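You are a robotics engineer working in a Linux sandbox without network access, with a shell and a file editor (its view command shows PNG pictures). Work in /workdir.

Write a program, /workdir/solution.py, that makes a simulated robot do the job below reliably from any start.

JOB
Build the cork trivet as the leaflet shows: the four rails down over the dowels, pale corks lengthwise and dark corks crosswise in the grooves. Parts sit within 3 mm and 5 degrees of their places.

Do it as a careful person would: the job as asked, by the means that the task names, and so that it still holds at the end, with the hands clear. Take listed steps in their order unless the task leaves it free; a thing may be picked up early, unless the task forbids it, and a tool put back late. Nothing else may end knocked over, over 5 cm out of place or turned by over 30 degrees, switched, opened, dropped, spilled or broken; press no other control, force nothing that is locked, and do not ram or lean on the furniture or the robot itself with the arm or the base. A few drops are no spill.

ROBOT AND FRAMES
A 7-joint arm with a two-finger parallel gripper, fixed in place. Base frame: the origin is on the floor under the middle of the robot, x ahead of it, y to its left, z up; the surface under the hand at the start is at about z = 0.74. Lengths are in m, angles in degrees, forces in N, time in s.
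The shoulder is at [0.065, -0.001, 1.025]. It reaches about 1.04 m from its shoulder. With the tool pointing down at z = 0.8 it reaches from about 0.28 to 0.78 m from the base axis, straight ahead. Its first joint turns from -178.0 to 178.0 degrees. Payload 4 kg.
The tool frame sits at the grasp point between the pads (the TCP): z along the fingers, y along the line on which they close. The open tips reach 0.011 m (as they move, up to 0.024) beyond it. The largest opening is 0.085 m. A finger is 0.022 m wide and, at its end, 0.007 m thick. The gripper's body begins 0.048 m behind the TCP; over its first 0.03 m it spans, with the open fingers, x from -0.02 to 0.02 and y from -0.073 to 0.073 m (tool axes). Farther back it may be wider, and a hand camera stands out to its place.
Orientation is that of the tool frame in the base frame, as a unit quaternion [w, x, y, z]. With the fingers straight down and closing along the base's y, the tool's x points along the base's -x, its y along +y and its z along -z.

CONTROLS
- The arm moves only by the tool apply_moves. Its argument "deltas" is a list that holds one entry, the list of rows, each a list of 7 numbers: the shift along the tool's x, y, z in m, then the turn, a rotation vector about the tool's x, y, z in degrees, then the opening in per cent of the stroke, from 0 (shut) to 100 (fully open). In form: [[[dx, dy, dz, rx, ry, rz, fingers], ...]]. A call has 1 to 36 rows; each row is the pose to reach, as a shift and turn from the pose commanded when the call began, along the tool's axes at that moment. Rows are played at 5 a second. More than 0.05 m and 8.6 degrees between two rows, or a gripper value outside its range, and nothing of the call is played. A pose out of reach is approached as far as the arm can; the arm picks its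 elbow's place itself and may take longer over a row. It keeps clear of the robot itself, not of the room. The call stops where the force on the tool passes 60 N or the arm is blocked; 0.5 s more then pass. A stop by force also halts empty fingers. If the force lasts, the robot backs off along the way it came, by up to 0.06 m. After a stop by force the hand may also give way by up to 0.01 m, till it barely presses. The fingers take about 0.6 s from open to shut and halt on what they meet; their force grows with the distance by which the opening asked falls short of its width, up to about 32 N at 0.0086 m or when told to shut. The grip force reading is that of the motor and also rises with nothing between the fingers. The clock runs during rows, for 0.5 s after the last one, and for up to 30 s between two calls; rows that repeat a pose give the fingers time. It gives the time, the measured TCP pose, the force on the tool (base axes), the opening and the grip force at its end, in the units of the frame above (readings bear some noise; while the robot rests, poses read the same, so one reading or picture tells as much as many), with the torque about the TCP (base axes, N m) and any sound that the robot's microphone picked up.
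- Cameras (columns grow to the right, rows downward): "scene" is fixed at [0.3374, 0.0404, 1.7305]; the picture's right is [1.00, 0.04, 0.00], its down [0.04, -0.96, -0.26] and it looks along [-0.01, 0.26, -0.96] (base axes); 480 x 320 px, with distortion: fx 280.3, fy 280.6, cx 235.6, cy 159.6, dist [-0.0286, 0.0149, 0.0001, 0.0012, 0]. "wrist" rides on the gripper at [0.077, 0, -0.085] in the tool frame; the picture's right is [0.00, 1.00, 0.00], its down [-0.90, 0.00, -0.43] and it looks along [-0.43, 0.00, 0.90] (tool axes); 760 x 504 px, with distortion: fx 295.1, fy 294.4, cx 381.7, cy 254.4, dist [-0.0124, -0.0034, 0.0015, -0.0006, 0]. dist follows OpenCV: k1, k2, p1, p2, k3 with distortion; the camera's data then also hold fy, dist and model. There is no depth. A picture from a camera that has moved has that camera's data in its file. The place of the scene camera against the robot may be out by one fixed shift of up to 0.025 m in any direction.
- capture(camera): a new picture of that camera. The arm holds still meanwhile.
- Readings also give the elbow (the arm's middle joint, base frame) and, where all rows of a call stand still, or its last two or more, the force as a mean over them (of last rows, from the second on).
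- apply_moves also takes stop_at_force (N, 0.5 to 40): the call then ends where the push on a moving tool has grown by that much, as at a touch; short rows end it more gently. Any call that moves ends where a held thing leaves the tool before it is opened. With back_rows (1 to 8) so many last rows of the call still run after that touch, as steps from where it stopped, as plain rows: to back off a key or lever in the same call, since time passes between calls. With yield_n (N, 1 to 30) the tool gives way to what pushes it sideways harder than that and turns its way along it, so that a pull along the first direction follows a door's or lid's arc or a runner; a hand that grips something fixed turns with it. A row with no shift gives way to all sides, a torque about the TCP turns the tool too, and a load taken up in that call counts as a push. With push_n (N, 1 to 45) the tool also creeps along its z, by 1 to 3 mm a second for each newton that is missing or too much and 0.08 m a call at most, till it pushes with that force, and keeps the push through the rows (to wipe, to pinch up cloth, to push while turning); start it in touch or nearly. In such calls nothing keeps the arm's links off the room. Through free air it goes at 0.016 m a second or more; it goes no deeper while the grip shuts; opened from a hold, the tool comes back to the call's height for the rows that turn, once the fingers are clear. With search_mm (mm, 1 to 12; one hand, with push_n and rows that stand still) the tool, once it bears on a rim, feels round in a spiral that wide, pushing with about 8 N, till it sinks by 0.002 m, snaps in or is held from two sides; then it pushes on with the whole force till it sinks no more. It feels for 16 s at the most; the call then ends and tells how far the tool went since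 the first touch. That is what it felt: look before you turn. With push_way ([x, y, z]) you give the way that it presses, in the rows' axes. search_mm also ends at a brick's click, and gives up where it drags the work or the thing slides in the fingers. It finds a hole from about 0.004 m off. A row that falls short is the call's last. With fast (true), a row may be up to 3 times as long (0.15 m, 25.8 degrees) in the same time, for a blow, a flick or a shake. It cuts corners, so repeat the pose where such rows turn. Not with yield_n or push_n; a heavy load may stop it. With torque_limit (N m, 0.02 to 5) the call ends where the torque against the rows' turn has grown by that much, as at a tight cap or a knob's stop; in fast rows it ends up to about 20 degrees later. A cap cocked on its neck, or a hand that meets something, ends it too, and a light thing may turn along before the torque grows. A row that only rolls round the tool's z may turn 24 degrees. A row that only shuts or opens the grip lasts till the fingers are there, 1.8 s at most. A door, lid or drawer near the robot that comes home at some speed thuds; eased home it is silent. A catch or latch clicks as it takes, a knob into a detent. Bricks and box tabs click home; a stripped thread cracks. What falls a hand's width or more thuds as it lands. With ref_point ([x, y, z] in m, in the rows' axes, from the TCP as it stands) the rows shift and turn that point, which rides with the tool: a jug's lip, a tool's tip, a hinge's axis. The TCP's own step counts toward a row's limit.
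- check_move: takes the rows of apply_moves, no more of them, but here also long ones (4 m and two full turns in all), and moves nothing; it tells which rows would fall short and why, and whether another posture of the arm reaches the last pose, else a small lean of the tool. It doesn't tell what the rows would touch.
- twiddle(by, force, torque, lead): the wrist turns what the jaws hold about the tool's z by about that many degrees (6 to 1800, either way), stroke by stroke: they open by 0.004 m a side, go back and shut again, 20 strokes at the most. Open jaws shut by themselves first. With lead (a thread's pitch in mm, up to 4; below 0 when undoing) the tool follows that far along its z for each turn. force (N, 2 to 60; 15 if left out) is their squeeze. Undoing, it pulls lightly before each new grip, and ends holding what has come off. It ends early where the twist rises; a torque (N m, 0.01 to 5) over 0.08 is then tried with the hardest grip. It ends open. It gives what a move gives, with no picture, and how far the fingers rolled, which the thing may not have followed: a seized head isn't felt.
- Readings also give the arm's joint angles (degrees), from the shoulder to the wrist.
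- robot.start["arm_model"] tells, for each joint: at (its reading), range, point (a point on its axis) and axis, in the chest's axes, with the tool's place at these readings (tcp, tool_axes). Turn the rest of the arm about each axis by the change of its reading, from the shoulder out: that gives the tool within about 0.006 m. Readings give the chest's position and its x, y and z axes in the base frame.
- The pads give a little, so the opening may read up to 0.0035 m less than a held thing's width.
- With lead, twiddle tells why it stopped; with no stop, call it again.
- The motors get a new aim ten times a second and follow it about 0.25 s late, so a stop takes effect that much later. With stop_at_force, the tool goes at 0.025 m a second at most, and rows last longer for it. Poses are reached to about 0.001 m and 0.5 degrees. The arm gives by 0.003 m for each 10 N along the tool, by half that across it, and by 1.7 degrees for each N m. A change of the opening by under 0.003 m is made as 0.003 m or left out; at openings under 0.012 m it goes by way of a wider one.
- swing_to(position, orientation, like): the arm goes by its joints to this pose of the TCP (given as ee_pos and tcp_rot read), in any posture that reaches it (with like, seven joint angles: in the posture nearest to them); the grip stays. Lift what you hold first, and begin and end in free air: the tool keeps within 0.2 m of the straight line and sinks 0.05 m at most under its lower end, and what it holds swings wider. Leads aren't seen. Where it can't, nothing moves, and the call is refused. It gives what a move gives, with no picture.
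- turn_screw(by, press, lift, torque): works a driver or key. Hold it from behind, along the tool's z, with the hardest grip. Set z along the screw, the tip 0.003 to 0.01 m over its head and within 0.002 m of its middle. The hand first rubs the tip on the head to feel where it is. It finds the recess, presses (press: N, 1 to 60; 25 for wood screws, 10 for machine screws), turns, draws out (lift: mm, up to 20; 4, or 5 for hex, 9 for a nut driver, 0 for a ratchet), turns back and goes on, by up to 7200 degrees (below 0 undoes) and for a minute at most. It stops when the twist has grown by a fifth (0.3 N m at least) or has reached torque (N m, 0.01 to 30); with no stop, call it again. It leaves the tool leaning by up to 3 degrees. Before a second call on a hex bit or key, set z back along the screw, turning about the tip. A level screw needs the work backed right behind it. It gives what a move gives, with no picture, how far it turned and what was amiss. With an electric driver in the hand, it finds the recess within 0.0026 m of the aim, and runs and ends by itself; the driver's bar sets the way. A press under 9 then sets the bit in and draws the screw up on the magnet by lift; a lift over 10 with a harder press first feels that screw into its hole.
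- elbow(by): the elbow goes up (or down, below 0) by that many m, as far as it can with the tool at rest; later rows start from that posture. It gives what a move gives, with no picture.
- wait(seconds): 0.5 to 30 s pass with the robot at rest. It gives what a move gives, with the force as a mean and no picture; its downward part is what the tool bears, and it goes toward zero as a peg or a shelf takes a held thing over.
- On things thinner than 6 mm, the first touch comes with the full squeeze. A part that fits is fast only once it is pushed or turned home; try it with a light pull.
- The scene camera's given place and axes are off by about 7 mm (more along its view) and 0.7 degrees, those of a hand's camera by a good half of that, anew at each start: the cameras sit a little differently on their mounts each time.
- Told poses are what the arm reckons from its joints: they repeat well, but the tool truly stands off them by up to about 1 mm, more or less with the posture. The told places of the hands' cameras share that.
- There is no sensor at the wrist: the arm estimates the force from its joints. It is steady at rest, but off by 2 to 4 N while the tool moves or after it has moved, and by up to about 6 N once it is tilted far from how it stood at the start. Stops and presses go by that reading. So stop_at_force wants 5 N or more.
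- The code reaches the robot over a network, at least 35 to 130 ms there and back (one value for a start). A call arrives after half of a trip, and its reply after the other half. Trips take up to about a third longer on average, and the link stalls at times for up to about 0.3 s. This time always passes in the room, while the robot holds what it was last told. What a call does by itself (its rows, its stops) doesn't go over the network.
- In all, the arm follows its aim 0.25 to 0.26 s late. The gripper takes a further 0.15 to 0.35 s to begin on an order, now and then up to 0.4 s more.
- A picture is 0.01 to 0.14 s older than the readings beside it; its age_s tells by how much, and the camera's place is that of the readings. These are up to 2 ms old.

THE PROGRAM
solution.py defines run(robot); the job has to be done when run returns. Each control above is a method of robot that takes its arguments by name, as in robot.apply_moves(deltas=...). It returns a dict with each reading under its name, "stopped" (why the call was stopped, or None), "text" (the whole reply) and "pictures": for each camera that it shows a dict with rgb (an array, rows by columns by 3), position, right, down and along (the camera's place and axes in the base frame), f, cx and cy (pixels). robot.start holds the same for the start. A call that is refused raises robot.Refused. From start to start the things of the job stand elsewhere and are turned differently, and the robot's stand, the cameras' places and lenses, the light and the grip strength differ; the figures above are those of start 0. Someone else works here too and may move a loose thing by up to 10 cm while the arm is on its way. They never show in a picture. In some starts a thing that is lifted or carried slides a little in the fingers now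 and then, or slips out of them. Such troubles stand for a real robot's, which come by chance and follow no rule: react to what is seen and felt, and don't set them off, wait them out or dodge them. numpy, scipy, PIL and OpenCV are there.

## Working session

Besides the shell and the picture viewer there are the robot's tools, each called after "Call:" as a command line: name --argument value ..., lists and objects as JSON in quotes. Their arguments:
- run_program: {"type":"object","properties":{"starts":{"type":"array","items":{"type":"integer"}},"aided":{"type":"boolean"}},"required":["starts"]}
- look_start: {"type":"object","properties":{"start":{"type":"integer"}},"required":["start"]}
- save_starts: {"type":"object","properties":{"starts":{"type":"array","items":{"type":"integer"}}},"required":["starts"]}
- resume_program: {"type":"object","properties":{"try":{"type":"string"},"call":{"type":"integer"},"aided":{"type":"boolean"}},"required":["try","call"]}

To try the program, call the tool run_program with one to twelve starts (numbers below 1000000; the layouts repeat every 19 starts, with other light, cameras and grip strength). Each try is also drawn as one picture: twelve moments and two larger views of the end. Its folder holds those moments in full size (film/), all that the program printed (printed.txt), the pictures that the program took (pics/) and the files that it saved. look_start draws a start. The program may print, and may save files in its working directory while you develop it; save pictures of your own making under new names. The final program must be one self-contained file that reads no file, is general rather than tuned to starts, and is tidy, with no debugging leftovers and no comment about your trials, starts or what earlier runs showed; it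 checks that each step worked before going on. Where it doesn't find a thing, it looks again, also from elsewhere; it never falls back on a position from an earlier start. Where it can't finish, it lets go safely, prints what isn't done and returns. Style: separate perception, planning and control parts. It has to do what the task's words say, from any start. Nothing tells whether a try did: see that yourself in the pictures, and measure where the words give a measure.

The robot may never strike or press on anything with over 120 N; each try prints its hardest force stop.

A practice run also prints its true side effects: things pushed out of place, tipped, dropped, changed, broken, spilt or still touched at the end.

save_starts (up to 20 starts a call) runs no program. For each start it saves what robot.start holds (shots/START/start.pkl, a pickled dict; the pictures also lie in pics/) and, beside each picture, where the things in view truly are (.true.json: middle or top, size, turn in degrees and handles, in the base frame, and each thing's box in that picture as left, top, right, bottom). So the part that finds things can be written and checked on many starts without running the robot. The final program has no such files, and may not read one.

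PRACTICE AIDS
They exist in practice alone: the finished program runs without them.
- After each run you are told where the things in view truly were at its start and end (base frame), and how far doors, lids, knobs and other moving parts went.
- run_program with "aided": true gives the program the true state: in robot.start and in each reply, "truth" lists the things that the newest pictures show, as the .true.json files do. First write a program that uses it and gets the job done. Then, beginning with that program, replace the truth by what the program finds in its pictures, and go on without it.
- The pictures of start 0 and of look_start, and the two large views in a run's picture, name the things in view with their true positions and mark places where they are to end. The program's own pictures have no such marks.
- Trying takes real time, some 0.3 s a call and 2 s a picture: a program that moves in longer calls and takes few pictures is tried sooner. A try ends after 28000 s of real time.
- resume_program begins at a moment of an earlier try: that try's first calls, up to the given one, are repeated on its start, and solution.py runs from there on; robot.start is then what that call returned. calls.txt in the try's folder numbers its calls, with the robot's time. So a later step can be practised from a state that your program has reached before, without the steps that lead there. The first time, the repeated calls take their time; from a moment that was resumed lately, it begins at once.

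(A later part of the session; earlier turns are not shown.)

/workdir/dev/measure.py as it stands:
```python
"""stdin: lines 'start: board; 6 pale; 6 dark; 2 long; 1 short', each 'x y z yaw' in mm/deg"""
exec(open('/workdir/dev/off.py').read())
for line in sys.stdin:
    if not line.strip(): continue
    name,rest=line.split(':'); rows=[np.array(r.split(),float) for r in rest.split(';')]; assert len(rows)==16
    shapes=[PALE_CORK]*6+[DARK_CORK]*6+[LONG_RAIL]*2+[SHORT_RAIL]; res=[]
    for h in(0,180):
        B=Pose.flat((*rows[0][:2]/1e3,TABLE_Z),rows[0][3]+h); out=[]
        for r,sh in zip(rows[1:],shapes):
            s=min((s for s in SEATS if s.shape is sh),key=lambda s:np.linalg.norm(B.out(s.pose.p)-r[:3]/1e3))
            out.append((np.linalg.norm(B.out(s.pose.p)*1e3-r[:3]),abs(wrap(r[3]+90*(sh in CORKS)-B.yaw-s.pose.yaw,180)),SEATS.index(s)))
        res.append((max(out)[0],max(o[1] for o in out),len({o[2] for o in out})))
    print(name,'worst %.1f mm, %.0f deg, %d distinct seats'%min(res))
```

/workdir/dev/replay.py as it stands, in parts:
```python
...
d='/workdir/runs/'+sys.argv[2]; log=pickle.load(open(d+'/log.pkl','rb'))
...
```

```bash
cd /workdir && for r in 032_start171 032_start165 038_start1009; do python3 dev/replay.py solution.py $r | tail -2 | cut -c1-170; done; cat > dev/lint.py <<'E'
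import ast,collections,builtins
s=open('/workdir/solution.py').read(); t=ast.parse(s); used=collections.Counter(); defs=set()
for n in ast.walk(t):
    if isinstance(n,ast.Name): used.update([n.id]) if isinstance(n.ctx,ast.Load) else defs.add(n.id)
    if isinstance(n,ast.Attribute): used.update([n.attr]) if isinstance(n.ctx,ast.Load) else defs.add(n.attr)
    if isinstance(n,(ast.FunctionDef,ast.ClassDef)): defs.add(n.name)
    if isinstance(n,ast.arg): defs.add(n.arg)
    if isinstance(n,ast.alias): defs.add(n.asname or n.name)
    if isinstance(n,ast.ExceptHandler) and n.name: defs.add(n.name)
print('unused',sorted(d for d in defs if not used[d] and not d.startswith('_')),'undefined',sorted({n.id for n in ast.walk(t) if isinstance(n,ast.Name) and n.id not in defs and not hasattr(builtins,n.id)}),'longest',max(map(len,s.split('\n'))))
E
python3 dev/lint.py; grep -cE "truth|pickle|open\(" solution.py; cp solution.py dev/final_v3.py; sha1sum solution.py
python3 dev/measure.py <<'E'
1022: 429 373 752 -114; 413 441 760 -24; 368 339 760 -24; 394 328 760 -24; 439 430 760 -24; 467 356 760 -24; 441 368 760 -24; 410 397 760 -114; 483 425 760 -114; 426 299 760 -114; 399 372 760 -114; 472 400 760 -114; 438 323 760 -114; 368 400 756 66; 489 347 756 66; 390 288 756 156
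1023: 476 383 752 -110; 456 450 760 -20; 481 439 760 -20; 418 346 760 -20; 489 378 760 -20; 515 368 760 -20; 444 336 760 -20; 526 438 760 -110; 446 379 760 -110; 488 335 760 -110; 455 405 760 -110; 517 412 760 -110; 479 308 760 -110; 414 406 756 70; 538 360 756 -110; 444 296 756 160
1024: 500 297 752 46; 491 307 760 -44; 548 328 760 -44; 470 326 760 -44; 568 309 760 -44; 491 228 760 -44; 472 248 760 -44; 527 366 760 -134; 509 346 760 -134; 510 268 760 -134; 432 266 760 -134; 450 286 760 -134; 529 289 760 -134; 547 251 756 46; 452 343 756 46; 435 229 756 136
1025: 444 440 752 -46; 375 451 760 44; 453 451 760 44; 395 470 760 44; 473 471 760 45; 472 392 760 45; 453 372 760 45; 416 510 760 -46; 415 431 760 134; 493 430 760 -45; 435 490 760 -46; 434 411 760 -46; 513 411 760 134; 491 487 756 -46; 397 395 756 -46; 510 374 756 45
1026: 345 416 752 -45; 296 446 760 44; 355 425 760 45; 277 426 760 45; 354 347 760 45; 374 367 760 44; 374 445 760 45; 315 407 760 -45; 334 385 760 135; 414 386 760 -45; 315 485 760 -45; 335 465 760 135; 394 406 760 -45; 297 369 756 -45; 391 462 756 -45; 410 349 756 45
1027: 343 435 752 -35; 380 391 760 55; 367 469 760 -125; 289 456 760 -125; 364 369 760 55; 351 446 760 55; 274 433 760 -125; 302 498 760 145; 316 422 760 -35; 393 435 760 145; 325 482 760 -35; 338 405 760 -35; 416 419 760 145; 380 489 756 -35; 305 381 756 145; 266 489 756 -125
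1028: 423 -136 752 -81; 464 -131 760 9; 373 -89 760 9; 401 -84 760 9; 391 -197 760 9; 418 -193 760 9; 437 -134 760 9; 443 -91 760 -81; 397 -154 760 99; 462 -201 760 99; 439 -64 760 99; 394 -127 760 -81; 456 -174 760 99; 488 -126 756 99; 358 -147 756 99; 438 -229 756 9
1030: 374 356 752 39; 348 388 760 128; 340 311 760 129; 365 367 760 128; 426 379 760 129; 442 357 760 129; 357 289 760 129; 389 403 760 -141; 324 352 760 -141; 402 343 760 -141; 410 422 760 -142; 303 333 760 -141; 380 326 760 -141; 415 305 756 -141; 333 408 756 39; 446 414 756 129
E
```

```text
The trivet is built.
032_start171 calls 308 of 308 worst order diff mm/deg [0.027 0.009] | MB base 86 peak 187 [(1, 86), (9, 102), (19, 144), (22, 170), (36, 187)] cpu 28s
diverged
032_start165 calls 315 of 392 worst order diff mm/deg [24.999  0.397] | MB base 88 peak 174 [(1, 88), (11, 104), (19, 146), (21, 172)] cpu 34s
diverged
038_start1009 calls 330 of 410 worst order diff mm/deg [32.549  0.236] | MB base 88 peak 201 [(1, 88), (9, 104), (19, 146), (21, 172), (128, 201)] cpu 37s
unused [] undefined [] longest 124
0
cb5902da2f5099042ebd1930b2f0d0932476f641  solution.py
1022 worst 1.1 mm, 0 deg, 15 distinct seats
1023 worst 1.2 mm, 0 deg, 15 distinct seats
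1024 worst 1.4 mm, 0 deg, 15 distinct seats
1025 worst 2.3 mm, 1 deg, 15 distinct seats
1026 worst 2.0 mm, 1 deg, 15 distinct seats
1027 worst 1.8 mm, 0 deg, 15 distinct seats
1028 worst 1.6 mm, 0 deg, 15 distinct seats
1030 worst 2.0 mm, 1 deg, 15 distinct seats
```

Call:
run_program --starts '[1031,1032,1033,1034,1035,1036]'

```text
start 1031: the program ran to its end; ended at 559 s after 323 calls; force stops 0; side effects: none; picture: runs/042_start1031/film.png
truly, at the start (base frame, m): trivet board middle [0.427, 0.325, 0.752], turned 43.0 degrees; pale trivet cork middle [0.068, 0.53, 0.756], turned 54.0 degrees; pale trivet cork middle [0.099, 0.578, 0.756], turned 57.0 degrees; pale trivet cork middle [0.13, 0.626, 0.756], turned 60.0 degrees; pale trivet cork middle [0.14, 0.484, 0.756], turned 54.0 degrees; pale trivet cork middle [0.171, 0.532, 0.756], turned 57.0 degrees; pale trivet cork middle [0.202, 0.579, 0.756], turned 60.0 degrees; dark trivet cork middle [0.562, 0.161, 0.756], turned 128.0 degrees; dark trivet cork middle [0.599, 0.118, 0.756], turned 131.0 degrees; dark trivet cork middle [0.637, 0.075, 0.756], turned 134.0 degrees; dark trivet cork middle [0.626, 0.217, 0.756], turned 128.0 degrees; dark trivet cork middle [0.664, 0.173, 0.756], turned 131.0 degrees; dark trivet cork middle [0.701, 0.13, 0.756], turned 134.0 degrees; long frame rail middle [0.302, 0.434, 0.748], turned -167.0 degrees; long frame rail middle [0.393, 0.116, 0.748], turned 129.0 degrees; short frame rail middle [0.25, 0.691, 0.748], turned 134.0 degrees
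truly, at the end (base frame, m): trivet board middle [0.426, 0.326, 0.752], turned 42.0 degrees; pale trivet cork middle [0.477, 0.352, 0.76], turned -48.0 degrees; pale trivet cork middle [0.416, 0.336, 0.76], turned 132.0 degrees; pale trivet cork middle [0.399, 0.357, 0.76], turned 132.0 degrees; pale trivet cork middle [0.495, 0.332, 0.76], turned -48.0 degrees; pale trivet cork middle [0.413, 0.258, 0.76], turned -48.0 degrees; pale trivet cork middle [0.394, 0.278, 0.76], turned -48.0 degrees; dark trivet cork middle [0.458, 0.393, 0.76], turned -138.0 degrees; dark trivet cork middle [0.438, 0.374, 0.76], turned 42.0 degrees; dark trivet cork middle [0.455, 0.314, 0.76], turned 42.0 degrees; dark trivet cork middle [0.356, 0.299, 0.76], turned -138.0 degrees; dark trivet cork middle [0.376, 0.318, 0.76], turned -138.0 degrees; dark trivet cork middle [0.435, 0.296, 0.76], turned -138.0 degrees; long frame rail middle [0.471, 0.277, 0.756], turned -138.0 degrees; long frame rail middle [0.382, 0.374, 0.756], turned -138.0 degrees; short frame rail middle [0.496, 0.389, 0.756], turned -48.0 degrees
The trivet is built.

start 1032: the program ran to its end; ended at 517 s after 312 calls; force stops 0; side effects: none; picture: runs/042_start1032/film.png
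truly, at the start (base frame, m): trivet board middle [0.486, 0.044, 0.752], turned -98.0 degrees; pale trivet cork middle [0.475, 0.44, 0.756], turned -10.0 degrees; pale trivet cork middle [0.532, 0.433, 0.756], turned -7.0 degrees; pale trivet cork middle [0.589, 0.426, 0.756], turned -4.0 degrees; pale trivet cork middle [0.465, 0.356, 0.756], turned -10.0 degrees; pale trivet cork middle [0.522, 0.349, 0.756], turned -7.0 degrees; pale trivet cork middle [0.578, 0.342, 0.756], turned -4.0 degrees; dark trivet cork middle [0.437, -0.223, 0.756], turned 92.0 degrees; dark trivet cork middle [0.442, -0.28, 0.756], turned 95.0 degrees; dark trivet cork middle [0.446, -0.337, 0.756], turned 98.0 degrees; dark trivet cork middle [0.522, -0.216, 0.756], turned 92.0 degrees; dark trivet cork middle [0.526, -0.273, 0.756], turned 95.0 degrees; dark trivet cork middle [0.531, -0.33, 0.756], turned 98.0 degrees; long frame rail middle [0.301, -0.009, 0.748], turned 89.0 degrees; long frame rail middle [0.34, 0.072, 0.748], turned -92.0 degrees; short frame rail middle [0.457, 0.219, 0.748], turned -21.0 degrees
truly, at the end (base frame, m): trivet board middle [0.485, 0.043, 0.752], turned -99.0 degrees; pale trivet cork middle [0.526, 0.037, 0.76], turned -9.0 degrees; pale trivet cork middle [0.452, 0.103, 0.76], turned -9.0 degrees; pale trivet cork middle [0.48, 0.099, 0.76], turned -9.0 degrees; pale trivet cork middle [0.463, -0.01, 0.76], turned -9.0 degrees; pale trivet cork middle [0.436, -0.006, 0.76], turned -9.0 degrees; pale trivet cork middle [0.499, 0.04, 0.76], turned -9.0 degrees; dark trivet cork middle [0.519, 0.08, 0.76], turned -99.0 degrees; dark trivet cork middle [0.459, 0.061, 0.76], turned -99.0 degrees; dark trivet cork middle [0.506, -0.002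, 0.76], turned -99.0 degrees; dark trivet cork middle [0.523, 0.107, 0.76], turned 81.0 degrees; dark trivet cork middle [0.455, 0.034, 0.76], turned -99.0 degrees; dark trivet cork middle [0.503, -0.03, 0.76], turned -99.0 degrees; long frame rail middle [0.42, 0.053, 0.756], turned -99.0 degrees; long frame rail middle [0.55, 0.033, 0.756], turned -99.0 degrees; short frame rail middle [0.471, -0.05, 0.756], turned -9.0 degrees
The trivet is built.

start 1033: the program ran to its end; ended at 650 s after 362 calls; force stops 0; side effects: none; picture: runs/042_start1033/film.png
truly, at the start (base frame, m): trivet board middle [0.458, 0.046, 0.752], turned 3.0 degrees; pale trivet cork middle [0.316, 0.391, 0.756], turned -25.0 degrees; pale trivet cork middle [0.368, 0.369, 0.756], turned -22.0 degrees; pale trivet cork middle [0.421, 0.348, 0.756], turned -19.0 degrees; pale trivet cork middle [0.283, 0.312, 0.756], turned -25.0 degrees; pale trivet cork middle [0.336, 0.291, 0.756], turned -22.0 degrees; pale trivet cork middle [0.389, 0.269, 0.756], turned -19.0 degrees; dark trivet cork middle [0.287, -0.273, 0.756], turned 88.0 degrees; dark trivet cork middle [0.287, -0.33, 0.756], turned 91.0 degrees; dark trivet cork middle [0.288, -0.387, 0.756], turned 94.0 degrees; dark trivet cork middle [0.372, -0.272, 0.756], turned 88.0 degrees; dark trivet cork middle [0.372, -0.329, 0.756], turned 91.0 degrees; dark trivet cork middle [0.373, -0.386, 0.756], turned 94.0 degrees; long frame rail middle [0.27, -0.021, 0.748], turned -88.0 degrees; long frame rail middle [0.316, -0.056, 0.748], turned -85.0 degrees; short frame rail middle [0.453, 0.169, 0.748], turned -5.0 degrees
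truly, at the end (base frame, m): trivet board middle [0.458, 0.044, 0.752], turned 4.0 degrees; pale trivet cork middle [0.456, 0.086, 0.76], turned 93.0 degrees; pale trivet cork middle [0.405, 0.027, 0.76], turned 93.0 degrees; pale trivet cork middle [0.405, -0.001, 0.76], turned -86.0 degrees; pale trivet cork middle [0.459, 0.058, 0.76], turned 94.0 degrees; pale trivet cork middle [0.514, 0.034, 0.76], turned 94.0 degrees; pale trivet cork middle [0.516, 0.006, 0.76], turned -86.0 degrees; dark trivet cork middle [0.526, 0.076, 0.76], turned -176.0 degrees; dark trivet cork middle [0.387, 0.068, 0.76], turned -176.0 degrees; dark trivet cork middle [0.446, 0.016, 0.76], turned -176.0 degrees; dark trivet cork middle [0.499, 0.074, 0.76], turned -176.0 degrees; dark trivet cork middle [0.415, 0.069, 0.76], turned -176.0 degrees; dark trivet cork middle [0.474, 0.017, 0.76], turned -177.0 degrees; long frame rail middle [0.463, -0.022, 0.756], turned 4.0 degrees; long frame rail middle [0.454, 0.11, 0.756], turned 3.0 degrees; short frame rail middle [0.551, 0.05, 0.756], turned 94.0 degrees
Trouble: the short rail slipped out of the fingers.
The trivet is built.

start 1034: the program ran to its end; ended at 684 s after 367 calls; force stops 0; side effects: none; picture: runs/042_start1034/film.png
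truly, at the start (base frame, m): trivet board middle [0.425, 0.433, 0.752], turned -132.0 degrees; pale trivet cork middle [0.138, 0.685, 0.756], turned 22.0 degrees; pale trivet cork middle [0.19, 0.709, 0.756], turned 25.0 degrees; pale trivet cork middle [0.242, 0.733, 0.756], turned 28.0 degrees; pale trivet cork middle [0.173, 0.608, 0.756], turned 22.0 degrees; pale trivet cork middle [0.225, 0.632, 0.756], turned 25.0 degrees; pale trivet cork middle [0.277, 0.655, 0.756], turned 28.0 degrees; dark trivet cork middle [0.534, 0.151, 0.756], turned 110.0 degrees; dark trivet cork middle [0.557, 0.099, 0.756], turned 113.0 degrees; dark trivet cork middle [0.579, 0.046, 0.756], turned 116.0 degrees; dark trivet cork middle [0.612, 0.185, 0.756], turned 110.0 degrees; dark trivet cork middle [0.635, 0.132, 0.756], turned 113.0 degrees; dark trivet cork middle [0.657, 0.08, 0.756], turned 116.0 degrees; long frame rail middle [0.078, 0.518, 0.748], turned 118.0 degrees; long frame rail middle [0.359, 0.228, 0.748], turned -20.0 degrees; short frame rail middle [0.331, 0.549, 0.748], turned -124.0 degrees
truly, at the end (base frame, m): trivet board middle [0.427, 0.432, 0.752], turned -131.0 degrees; pale trivet cork middle [0.432, 0.5, 0.76], turned 139.0 degrees; pale trivet cork middle [0.453, 0.483, 0.76], turned -41.0 degrees; pale trivet cork middle [0.359, 0.417, 0.76], turned -41.0 degrees; pale trivet cork middle [0.438, 0.423, 0.76], turned 139.0 degrees; pale trivet cork middle [0.458, 0.404, 0.76], turned -41.0 degrees; pale trivet cork middle [0.38, 0.398, 0.76], turned 139.0 degrees; dark trivet cork middle [0.416, 0.46, 0.76], turned -131.0 degrees; dark trivet cork middle [0.494, 0.465, 0.76], turned -131.0 degrees; dark trivet cork middle [0.421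, 0.382, 0.76], turned -131.0 degrees; dark trivet cork middle [0.397, 0.439, 0.76], turned 49.0 degrees; dark trivet cork middle [0.475, 0.444, 0.76], turned -131.0 degrees; dark trivet cork middle [0.403, 0.36, 0.76], turned -131.0 degrees; long frame rail middle [0.477, 0.388, 0.756], turned 49.0 degrees; long frame rail middle [0.378, 0.476, 0.756], turned 49.0 degrees; short frame rail middle [0.365, 0.362, 0.756], turned -41.0 degrees
Trouble: the fingers did not close on the short rail as planned.
Trouble: no pale cork is in sight.
The trivet is built.

start 1035: the program ran to its end; ended at 562 s after 342 calls; force stops 0; side effects: none; picture: runs/042_start1035/film.png
truly, at the start (base frame, m): trivet board middle [0.423, 0.019, 0.752], turned 95.0 degrees; pale trivet cork middle [0.406, 0.372, 0.756], turned 7.0 degrees; pale trivet cork middle [0.462, 0.382, 0.756], turned 10.0 degrees; pale trivet cork middle [0.518, 0.392, 0.756], turned 13.0 degrees; pale trivet cork middle [0.421, 0.288, 0.756], turned 7.0 degrees; pale trivet cork middle [0.477, 0.299, 0.756], turned 10.0 degrees; pale trivet cork middle [0.533, 0.309, 0.756], turned 13.0 degrees; dark trivet cork middle [0.419, -0.198, 0.756], turned 79.0 degrees; dark trivet cork middle [0.411, -0.255, 0.756], turned 82.0 degrees; dark trivet cork middle [0.403, -0.311, 0.756], turned 85.0 degrees; dark trivet cork middle [0.503, -0.21, 0.756], turned 79.0 degrees; dark trivet cork middle [0.495, -0.267, 0.756], turned 82.0 degrees; dark trivet cork middle [0.487, -0.323, 0.756], turned 85.0 degrees; long frame rail middle [0.285, 0.029, 0.748], turned -105.0 degrees; long frame rail middle [0.315, 0.294, 0.748], turned -97.0 degrees; short frame rail middle [0.589, 0.132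, 0.748], turned -65.0 degrees
truly, at the end (base frame, m): trivet board middle [0.424, 0.02, 0.752], turned 95.0 degrees; pale trivet cork middle [0.41, 0.019, 0.76], turned 5.0 degrees; pale trivet cork middle [0.433, 0.078, 0.76], turned 5.0 degrees; pale trivet cork middle [0.46, 0.08, 0.76], turned 5.0 degrees; pale trivet cork middle [0.47, -0.031, 0.76], turned 5.0 degrees; pale trivet cork middle [0.443, -0.033, 0.76], turned 5.0 degrees; pale trivet cork middle [0.382, 0.017, 0.76], turned 5.0 degrees; dark trivet cork middle [0.393, 0.06, 0.76], turned -85.0 degrees; dark trivet cork middle [0.451, 0.036, 0.76], turned -85.0 degrees; dark trivet cork middle [0.4, -0.023, 0.76], turned 95.0 degrees; dark trivet cork middle [0.391, 0.087, 0.76], turned -85.0 degrees; dark trivet cork middle [0.454, 0.009, 0.76], turned 95.0 degrees; dark trivet cork middle [0.402, -0.051, 0.76], turned -85.0 degrees; long frame rail middle [0.358, 0.014, 0.756], turned -85.0 degrees; long frame rail middle [0.489, 0.026, 0.756], turned 95.0 degrees; short frame rail middle [0.432, -0.073, 0.756], turned 5.0 degrees
The trivet is built.

start 1036: the program ran to its end; ended at 521 s after 311 calls; force stops 0; side effects: none; picture: runs/042_start1036/film.png
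truly, at the start (base frame, m): trivet board middle [0.497, -0.116, 0.752], turned -89.0 degrees; pale trivet cork middle [0.392, 0.251, 0.756], turned -3.0 degrees; pale trivet cork middle [0.449, 0.25, 0.756], turned 0.0 degrees; pale trivet cork middle [0.506, 0.25, 0.756], turned 3.0 degrees; pale trivet cork middle [0.392, 0.166, 0.756], turned -3.0 degrees; pale trivet cork middle [0.449, 0.165, 0.756], turned 0.0 degrees; pale trivet cork middle [0.506, 0.165, 0.756], turned 3.0 degrees; dark trivet cork middle [0.387, -0.388, 0.756], turned 102.0 degrees; dark trivet cork middle [0.402, -0.443, 0.756], turned 105.0 degrees; dark trivet cork middle [0.417, -0.498, 0.756], turned 108.0 degrees; dark trivet cork middle [0.47, -0.366, 0.756], turned 102.0 degrees; dark trivet cork middle [0.484, -0.421, 0.756], turned 105.0 degrees; dark trivet cork middle [0.499, -0.476, 0.756], turned 108.0 degrees; long frame rail middle [0.266, -0.122, 0.748], turned -98.0 degrees; long frame rail middle [0.366, -0.12, 0.748], turned -85.0 degrees; short frame rail middle [0.464, 0.05, 0.748], turned -157.0 degrees
truly, at the end (base frame, m): trivet board middle [0.495, -0.117, 0.752], turned -89.0 degrees; pale trivet cork middle [0.452, -0.062, 0.76], turned 1.0 degrees; pale trivet cork middle [0.48, -0.062, 0.76], turned 1.0 degrees; pale trivet cork middle [0.509, -0.117, 0.76], turned 1.0 degrees; pale trivet cork middle [0.482, -0.173, 0.76], turned 1.0 degrees; pale trivet cork middle [0.537, -0.116, 0.76], turned 1.0 degrees; pale trivet cork middle [0.454, -0.173, 0.76], turned 1.0 degrees; dark trivet cork middle [0.523, -0.075, 0.76], turned 91.0 degrees; dark trivet cork middle [0.469, -0.132, 0.76], turned 91.0 degrees; dark trivet cork middle [0.525, -0.186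, 0.76], turned -89.0 degrees; dark trivet cork middle [0.522, -0.047, 0.76], turned 91.0 degrees; dark trivet cork middle [0.466, -0.104, 0.76], turned -89.0 degrees; dark trivet cork middle [0.525, -0.159, 0.76], turned 91.0 degrees; long frame rail middle [0.429, -0.118, 0.756], turned -89.0 degrees; long frame rail middle [0.561, -0.116, 0.756], turned -89.0 degrees; short frame rail middle [0.497, -0.21, 0.756], turned -179.0 degrees
The trivet is built.
```

View /workdir/v/a.png

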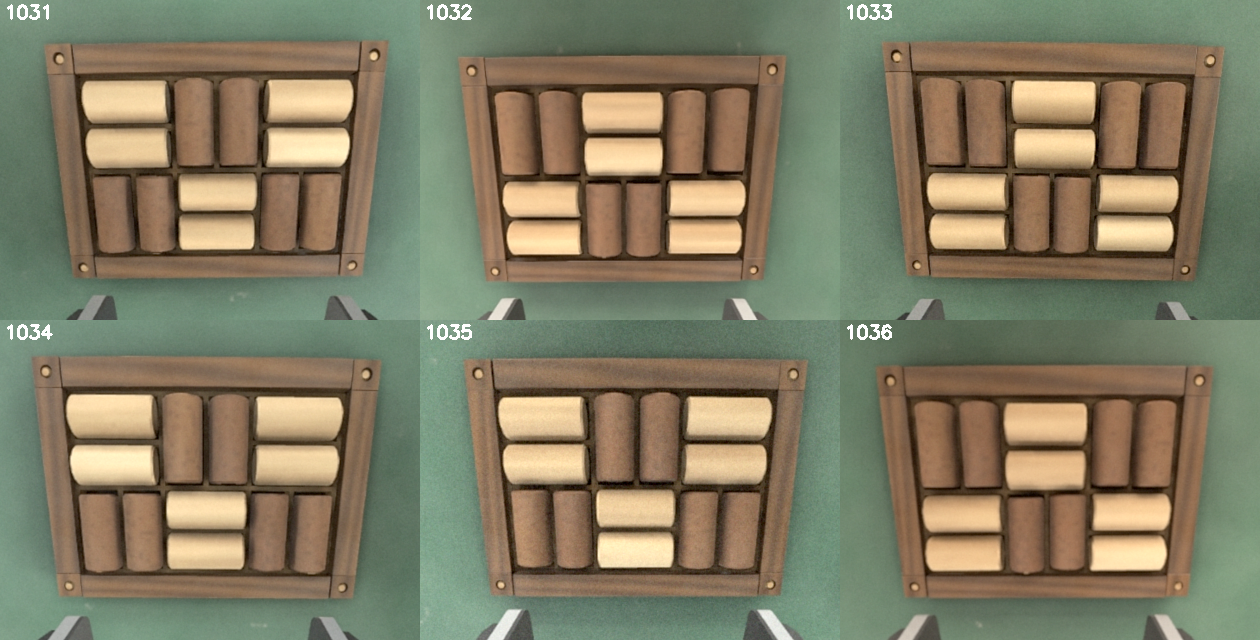

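Call:
run_program --starts '[1037,1038,1039,1040,1041,1042,1043]'

```text
start 1037: the program ran to its end; ended at 616 s after 344 calls; force stops 0; side effects: none; picture: runs/043_start1037/film.png
truly, at the start (base frame, m): trivet board middle [0.494, 0.388, 0.752], turned -48.0 degrees; pale trivet cork middle [0.202, 0.567, 0.756], turned 34.0 degrees; pale trivet cork middle [0.247, 0.601, 0.756], turned 37.0 degrees; pale trivet cork middle [0.293, 0.636, 0.756], turned 40.0 degrees; pale trivet cork middle [0.254, 0.499, 0.756], turned 34.0 degrees; pale trivet cork middle [0.299, 0.534, 0.756], turned 37.0 degrees; pale trivet cork middle [0.344, 0.568, 0.756], turned 40.0 degrees; dark trivet cork middle [0.682, 0.214, 0.756], turned 124.0 degrees; dark trivet cork middle [0.716, 0.169, 0.756], turned 127.0 degrees; dark trivet cork middle [0.751, 0.123, 0.756], turned 130.0 degrees; dark trivet cork middle [0.749, 0.266, 0.756], turned 124.0 degrees; dark trivet cork middle [0.784, 0.22, 0.756], turned 127.0 degrees; dark trivet cork middle [0.819, 0.175, 0.756], turned 130.0 degrees; long frame rail middle [0.486, 0.172, 0.748], turned -53.0 degrees; long frame rail middle [0.435, 0.293, 0.748], turned -45.0 degrees; short frame rail middle [0.513, 0.568, 0.748], turned 120.0 degrees
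truly, at the end (base frame, m): trivet board middle [0.493, 0.387, 0.752], turned -48.0 degrees; pale trivet cork middle [0.425, 0.401, 0.76], turned 42.0 degrees; pale trivet cork middle [0.446, 0.42, 0.76], turned 41.0 degrees; pale trivet cork middle [0.503, 0.396, 0.76], turned 42.0 degrees; pale trivet cork middle [0.524, 0.415, 0.76], turned 42.0 degrees; pale trivet cork middle [0.519, 0.337, 0.76], turned 42.0 degrees; pale trivet cork middle [0.498, 0.319, 0.76], turned 42.0 degrees; dark trivet cork middle [0.467, 0.458, 0.76], turned -48.0 degrees; dark trivet cork middle [0.464, 0.379, 0.76], turned 132.0 degrees; dark trivet cork middle [0.542, 0.374, 0.76], turned 132.0 degrees; dark trivet cork middle [0.486, 0.437, 0.76], turned -48.0 degrees; dark trivet cork middle [0.482, 0.358, 0.76], turned 132.0 degrees; dark trivet cork middle [0.56, 0.354, 0.76], turned 132.0 degrees; long frame rail middle [0.444, 0.344, 0.756], turned -48.0 degrees; long frame rail middle [0.542, 0.431, 0.756], turned -48.0 degrees; short frame rail middle [0.556, 0.318, 0.756], turned 42.0 degrees
The trivet is built.

start 1038: the program ran to its end; ended at 742 s after 434 calls; force stops 0; side effects: none; picture: runs/043_start1038/film.png
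truly, at the start (base frame, m): trivet board middle [0.488, 0.267, 0.752], turned 139.0 degrees; pale trivet cork middle [0.197, 0.443, 0.756], turned 42.0 degrees; pale trivet cork middle [0.237, 0.484, 0.756], turned 45.0 degrees; pale trivet cork middle [0.278, 0.524, 0.756], turned 48.0 degrees; pale trivet cork middle [0.258, 0.383, 0.756], turned 42.0 degrees; pale trivet cork middle [0.298, 0.424, 0.756], turned 45.0 degrees; pale trivet cork middle [0.338, 0.464, 0.756], turned 48.0 degrees; dark trivet cork middle [0.601, -0.023, 0.756], turned 149.0 degrees; dark trivet cork middle [0.652, -0.05, 0.756], turned 152.0 degrees; dark trivet cork middle [0.702, -0.076, 0.756], turned 155.0 degrees; dark trivet cork middle [0.641, 0.052, 0.756], turned 149.0 degrees; dark trivet cork middle [0.691, 0.026, 0.756], turned 152.0 degrees; dark trivet cork middle [0.742, -0.001, 0.756], turned 155.0 degrees; long frame rail middle [0.396, 0.093, 0.748], turned 136.0 degrees; long frame rail middle [0.407, 0.173, 0.748], turned -47.0 degrees; short frame rail middle [0.174, 0.333, 0.748], turned 127.0 degrees
truly, at the end (base frame, m): trivet board middle [0.441, 0.32, 0.752], turned 138.0 degrees; pale trivet cork middle [0.079, 0.52, 0.752], turned 42.0 degrees; pale trivet cork middle [0.04, 0.599, 0.752], turned 105.0 degrees; pale trivet cork middle [0.414, 0.288, 0.76], turned 48.0 degrees; pale trivet cork middle [0.432, 0.31, 0.76], turned 48.0 degrees; pale trivet cork middle [0.51, 0.314, 0.76], turned 48.0 degrees; pale trivet cork middle [0.491, 0.293, 0.76], turned 48.0 degrees; dark trivet cork middle [0.601, -0.023, 0.756], turned 149.0 degrees; dark trivet cork middle [0.652, -0.05, 0.756], turned 152.0 degrees; dark trivet cork middle [0.702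, -0.076, 0.756], turned 155.0 degrees; dark trivet cork middle [0.641, 0.052, 0.756], turned 149.0 degrees; dark trivet cork middle [0.691, 0.026, 0.756], turned 152.0 degrees; dark trivet cork middle [0.742, -0.001, 0.756], turned 155.0 degrees; long frame rail middle [0.398, 0.271, 0.756], turned 138.0 degrees; long frame rail middle [0.485, 0.369, 0.756], turned -42.0 degrees; short frame rail middle [0.511, 0.258, 0.756], turned 49.0 degrees
Trouble: the views of the board do not agree.
Trouble: no long rail is in sight.
Trouble: the seat of the pale cork is out of reach.
Trouble: the seat of the pale cork is out of reach.
Trouble: the seat of the pale cork is out of reach.
Trouble: the seat of the pale cork is out of reach.
Trouble: the seat of the pale cork is out of reach.
Trouble: the seat of the pale cork is out of reach.
Trouble: the seat of the pale cork is out of reach.
Trouble: the seat of the pale cork is out of reach.
Not done: 2 x pale cork, 6 x dark cork.

start 1039: the program ran to its end; ended at 597 s after 353 calls; force stops 0; side effects: none; picture: runs/043_start1039/film.png
truly, at the start (base frame, m): trivet board middle [0.496, -0.037, 0.752], turned -94.0 degrees; pale trivet cork middle [0.454, 0.385, 0.756], turned -20.0 degrees; pale trivet cork middle [0.508, 0.368, 0.756], turned -17.0 degrees; pale trivet cork middle [0.563, 0.351, 0.756], turned -14.0 degrees; pale trivet cork middle [0.429, 0.304, 0.756], turned -20.0 degrees; pale trivet cork middle [0.483, 0.287, 0.756], turned -17.0 degrees; pale trivet cork middle [0.537, 0.269, 0.756], turned -14.0 degrees; dark trivet cork middle [0.555, -0.271, 0.756], turned 72.0 degrees; dark trivet cork middle [0.541, -0.327, 0.756], turned 75.0 degrees; dark trivet cork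 middle [0.526, -0.382, 0.756], turned 78.0 degrees; dark trivet cork middle [0.637, -0.293, 0.756], turned 72.0 degrees; dark trivet cork middle [0.623, -0.348, 0.756], turned 75.0 degrees; dark trivet cork middle [0.609, -0.403, 0.756], turned 78.0 degrees; long frame rail middle [0.297, 0.157, 0.748], turned -94.0 degrees; long frame rail middle [0.338, -0.102, 0.748], turned -78.0 degrees; short frame rail middle [0.549, 0.139, 0.748], turned 155.0 degrees
truly, at the end (base frame, m): trivet board middle [0.49, -0.039, 0.752], turned -94.0 degrees; pale trivet cork middle [0.48, 0.017, 0.76], turned -4.0 degrees; pale trivet cork middle [0.453, 0.02, 0.76], turned -4.0 degrees; pale trivet cork middle [0.504, -0.039, 0.76], turned -4.0 degrees; pale trivet cork middle [0.531, -0.041, 0.76], turned -4.0 degrees; pale trivet cork middle [0.472, -0.093, 0.76], turned -4.0 degrees; pale trivet cork middle [0.444, -0.091, 0.76], turned -4.0 degrees; dark trivet cork middle [0.523, 0.028, 0.76], turned 86.0 degrees; dark trivet cork middle [0.52, 0.001, 0.76], turned -94.0 degrees; dark trivet cork middle [0.462, -0.051, 0.76], turned 86.0 degrees; dark trivet cork middle [0.463, -0.023, 0.76], turned -94.0 degrees; dark trivet cork middle [0.515, -0.082, 0.76], turned -94.0 degrees; dark trivet cork middle [0.512, -0.11, 0.76], turned -94.0 degrees; long frame rail middle [0.425, -0.034, 0.756], turned 86.0 degrees; long frame rail middle [0.556, -0.044, 0.756], turned -94.0 degrees; short frame rail middle [0.497, 0.055, 0.756], turned 175.0 degrees
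Trouble: the fingers did not close on the long rail as planned.
The trivet is built.

start 1040: the program ran to its end; ended at 518 s after 314 calls; force stops 0; side effects: none; picture: runs/043_start1040/film.png
truly, at the start (base frame, m): trivet board middle [0.379, 0.371, 0.752], turned -46.0 degrees; pale trivet cork middle [0.042, 0.617, 0.756], turned 20.0 degrees; pale trivet cork middle [0.095, 0.639, 0.756], turned 23.0 degrees; pale trivet cork middle [0.147, 0.662, 0.756], turned 26.0 degrees; pale trivet cork middle [0.076, 0.539, 0.756], turned 20.0 degrees; pale trivet cork middle [0.128, 0.561, 0.756], turned 23.0 degrees; pale trivet cork middle [0.181, 0.584, 0.756], turned 26.0 degrees; dark trivet cork middle [0.495, 0.171, 0.756], turned 128.0 degrees; dark trivet cork middle [0.532, 0.128, 0.756], turned 131.0 degrees; dark trivet cork middle [0.569, 0.085, 0.756], turned 134.0 degrees; dark trivet cork middle [0.559, 0.227, 0.756], turned 128.0 degrees; dark trivet cork middle [0.597, 0.184, 0.756], turned 131.0 degrees; dark trivet cork middle [0.634, 0.14, 0.756], turned 134.0 degrees; long frame rail middle [0.302, 0.216, 0.748], turned 134.0 degrees; long frame rail middle [0.253, 0.312, 0.748], turned -45.0 degrees; short frame rail middle [0.2, 0.249, 0.748], turned 134.0 degrees
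truly, at the end (base frame, m): trivet board middle [0.378, 0.37, 0.752], turned -46.0 degrees; pale trivet cork middle [0.328, 0.401, 0.76], turned 44.0 degrees; pale trivet cork middle [0.309, 0.381, 0.76], turned 44.0 degrees; pale trivet cork middle [0.387, 0.38, 0.76], turned 44.0 degrees; pale trivet cork middle [0.407, 0.399, 0.76], turned 44.0 degrees; pale trivet cork middle [0.405, 0.32, 0.76], turned 44.0 degrees; pale trivet cork middle [0.386, 0.301, 0.76], turned 44.0 degrees; dark trivet cork middle [0.349, 0.44, 0.76], turned -46.0 degrees; dark trivet cork middle [0.347, 0.36, 0.76], turned -46.0 degrees; dark trivet cork middle [0.426, 0.359, 0.76], turned -46.0 degrees; dark trivet cork middle [0.368, 0.419, 0.76], turned -46.0 degrees; dark trivet cork middle [0.368, 0.34, 0.76], turned 134.0 degrees; dark trivet cork middle [0.445, 0.339, 0.76], turned 134.0 degrees; long frame rail middle [0.33, 0.324, 0.756], turned -46.0 degrees; long frame rail middle [0.425, 0.416, 0.756], turned -46.0 degrees; short frame rail middle [0.443, 0.303, 0.756], turned 44.0 degrees
The trivet is built.

start 1041: the program ran to its end; ended at 512 s after 308 calls; force stops 0; side effects: none; picture: runs/043_start1041/film.png
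truly, at the start (base frame, m): trivet board middle [0.428, 0.372, 0.752], turned -114.0 degrees; pale trivet cork middle [0.109, 0.505, 0.756], turned 42.0 degrees; pale trivet cork middle [0.15, 0.545, 0.756], turned 45.0 degrees; pale trivet cork middle [0.191, 0.585, 0.756], turned 48.0 degrees; pale trivet cork middle [0.169, 0.445, 0.756], turned 42.0 degrees; pale trivet cork middle [0.21, 0.485, 0.756], turned 45.0 degrees; pale trivet cork middle [0.25, 0.525, 0.756], turned 48.0 degrees; dark trivet cork middle [0.587, 0.052, 0.756], turned 120.0 degrees; dark trivet cork middle [0.619, 0.004, 0.756], turned 123.0 degrees; dark trivet cork middle [0.65, -0.043, 0.756], turned 126.0 degrees; dark trivet cork middle [0.659, 0.098, 0.756], turned 120.0 degrees; dark trivet cork middle [0.69, 0.051, 0.756], turned 123.0 degrees; dark trivet cork middle [0.721, 0.003, 0.756], turned 126.0 degrees; long frame rail middle [0.305, 0.181, 0.748], turned -42.0 degrees; long frame rail middle [0.33, 0.227, 0.748], turned -39.0 degrees; short frame rail middle [0.355, 0.621, 0.748], turned -42.0 degrees
truly, at the end (base frame, m): trivet board middle [0.429, 0.372, 0.752], turned -114.0 degrees; pale trivet cork middle [0.413, 0.44, 0.76], turned -24.0 degrees; pale trivet cork middle [0.368, 0.339, 0.76], turned -24.0 degrees; pale trivet cork middle [0.393, 0.327, 0.76], turned -24.0 degrees; pale trivet cork middle [0.439, 0.428, 0.76], turned -24.0 degrees; pale trivet cork middle [0.442, 0.366, 0.76], turned -24.0 degrees; pale trivet cork middle [0.467, 0.354, 0.76], turned -24.0 degrees; dark trivet cork middle [0.409, 0.396, 0.76], turned -114.0 degrees; dark trivet cork middle [0.482, 0.424, 0.76], turned -114.0 degrees; dark trivet cork middle [0.426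, 0.297, 0.76], turned -114.0 degrees; dark trivet cork middle [0.398, 0.37, 0.76], turned 66.0 degrees; dark trivet cork middle [0.471, 0.399, 0.76], turned -114.0 degrees; dark trivet cork middle [0.438, 0.323, 0.76], turned -114.0 degrees; long frame rail middle [0.369, 0.4, 0.756], turned 66.0 degrees; long frame rail middle [0.489, 0.345, 0.756], turned 66.0 degrees; short frame rail middle [0.39, 0.287, 0.756], turned 155.0 degrees
The trivet is built.

start 1042: the program ran to its end; ended at 532 s after 318 calls; force stops 0; side effects: none; picture: runs/043_start1042/film.png
truly, at the start (base frame, m): trivet board middle [0.478, 0.383, 0.752], turned -110.0 degrees; pale trivet cork middle [0.193, 0.511, 0.756], turned 38.0 degrees; pale trivet cork middle [0.237, 0.549, 0.756], turned 41.0 degrees; pale trivet cork middle [0.28, 0.586, 0.756], turned 44.0 degrees; pale trivet cork middle [0.249, 0.447, 0.756], turned 38.0 degrees; pale trivet cork middle [0.292, 0.484, 0.756], turned 41.0 degrees; pale trivet cork middle [0.335, 0.521, 0.756], turned 44.0 degrees; dark trivet cork middle [0.626, 0.082, 0.756], turned 139.0 degrees; dark trivet cork middle [0.672, 0.047, 0.756], turned 142.0 degrees; dark trivet cork middle [0.717, 0.012, 0.756], turned 145.0 degrees; dark trivet cork middle [0.679, 0.149, 0.756], turned 139.0 degrees; dark trivet cork middle [0.724, 0.114, 0.756], turned 142.0 degrees; dark trivet cork middle [0.769, 0.079, 0.756], turned 145.0 degrees; long frame rail middle [0.31, 0.26, 0.748], turned -39.0 degrees; long frame rail middle [0.424, 0.217, 0.748], turned -50.0 degrees; short frame rail middle [0.129, 0.629, 0.748], turned -129.0 degrees
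truly, at the end (base frame, m): trivet board middle [0.477, 0.384, 0.752], turned -110.0 degrees; pale trivet cork middle [0.459, 0.452, 0.76], turned -21.0 degrees; pale trivet cork middle [0.419, 0.347, 0.76], turned -20.0 degrees; pale trivet cork middle [0.446, 0.338, 0.76], turned -20.0 degrees; pale trivet cork middle [0.484, 0.442, 0.76], turned -21.0 degrees; pale trivet cork middle [0.491, 0.381, 0.76], turned -20.0 degrees; pale trivet cork middle [0.517, 0.371, 0.76], turned -20.0 degrees; dark trivet cork middle [0.528, 0.439, 0.76], turned -111.0 degrees; dark trivet cork middle [0.518, 0.413, 0.76], turned -110.0 degrees; dark trivet cork middle [0.489, 0.335, 0.76], turned -110.0 degrees; dark trivet cork middle [0.457, 0.406, 0.76], turned 70.0 degrees; dark trivet cork middle [0.447, 0.38, 0.76], turned 70.0 degrees; dark trivet cork middle [0.48, 0.308, 0.76], turned -110.0 degrees; long frame rail middle [0.539, 0.361, 0.756], turned 70.0 degrees; long frame rail middle [0.416, 0.407, 0.756], turned 70.0 degrees; short frame rail middle [0.445, 0.296, 0.756], turned 160.0 degrees
The trivet is built.

start 1043: the program ran to its end; ended at 611 s after 348 calls; force stops 0; side effects: none; picture: runs/043_start1043/film.png
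truly, at the start (base frame, m): trivet board middle [0.5, 0.296, 0.752], turned 46.0 degrees; pale trivet cork middle [0.119, 0.487, 0.756], turned 65.0 degrees; pale trivet cork middle [0.14, 0.54, 0.756], turned 68.0 degrees; pale trivet cork middle [0.161, 0.593, 0.756], turned 71.0 degrees; pale trivet cork middle [0.198, 0.455, 0.756], turned 65.0 degrees; pale trivet cork middle [0.219, 0.508, 0.756], turned 68.0 degrees; pale trivet cork middle [0.24, 0.561, 0.756], turned 71.0 degrees; dark trivet cork middle [0.595, 0.075, 0.756], turned 119.0 degrees; dark trivet cork middle [0.625, 0.026, 0.756], turned 122.0 degrees; dark trivet cork middle [0.655, -0.022, 0.756], turned 125.0 degrees; dark trivet cork middle [0.667, 0.12, 0.756], turned 119.0 degrees; dark trivet cork middle [0.697, 0.071, 0.756], turned 122.0 degrees; dark trivet cork middle [0.727, 0.023, 0.756], turned 125.0 degrees; long frame rail middle [0.311, 0.226, 0.748], turned -46.0 degrees; long frame rail middle [0.38, 0.089, 0.748], turned -46.0 degrees; short frame rail middle [0.335, 0.264, 0.748], turned -47.0 degrees
truly, at the end (base frame, m): trivet board middle [0.5, 0.296, 0.752], turned 46.0 degrees; pale trivet cork middle [0.548, 0.327, 0.76], turned -44.0 degrees; pale trivet cork middle [0.49, 0.306, 0.76], turned -44.0 degrees; pale trivet cork middle [0.469, 0.324, 0.76], turned -44.0 degrees; pale trivet cork middle [0.567, 0.307, 0.76], turned -44.0 degrees; pale trivet cork middle [0.492, 0.228, 0.76], turned -44.0 degrees; pale trivet cork middle [0.471, 0.247, 0.76], turned -44.0 degrees; dark trivet cork middle [0.528, 0.365, 0.76], turned -133.0 degrees; dark trivet cork middle [0.509, 0.345, 0.76], turned -134.0 degrees; dark trivet cork middle [0.53, 0.287,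 0.76], turned -134.0 degrees; dark trivet cork middle [0.432, 0.265, 0.76], turned -134.0 degrees; dark trivet cork middle [0.452, 0.285, 0.76], turned -134.0 degrees; dark trivet cork middle [0.51, 0.267, 0.76], turned 46.0 degrees; long frame rail middle [0.547, 0.25, 0.756], turned 46.0 degrees; long frame rail middle [0.452, 0.341, 0.756], turned 46.0 degrees; short frame rail middle [0.564, 0.363, 0.756], turned 136.0 degrees
Trouble: the short rail is not seen square in the fingers.
The trivet is built.
```

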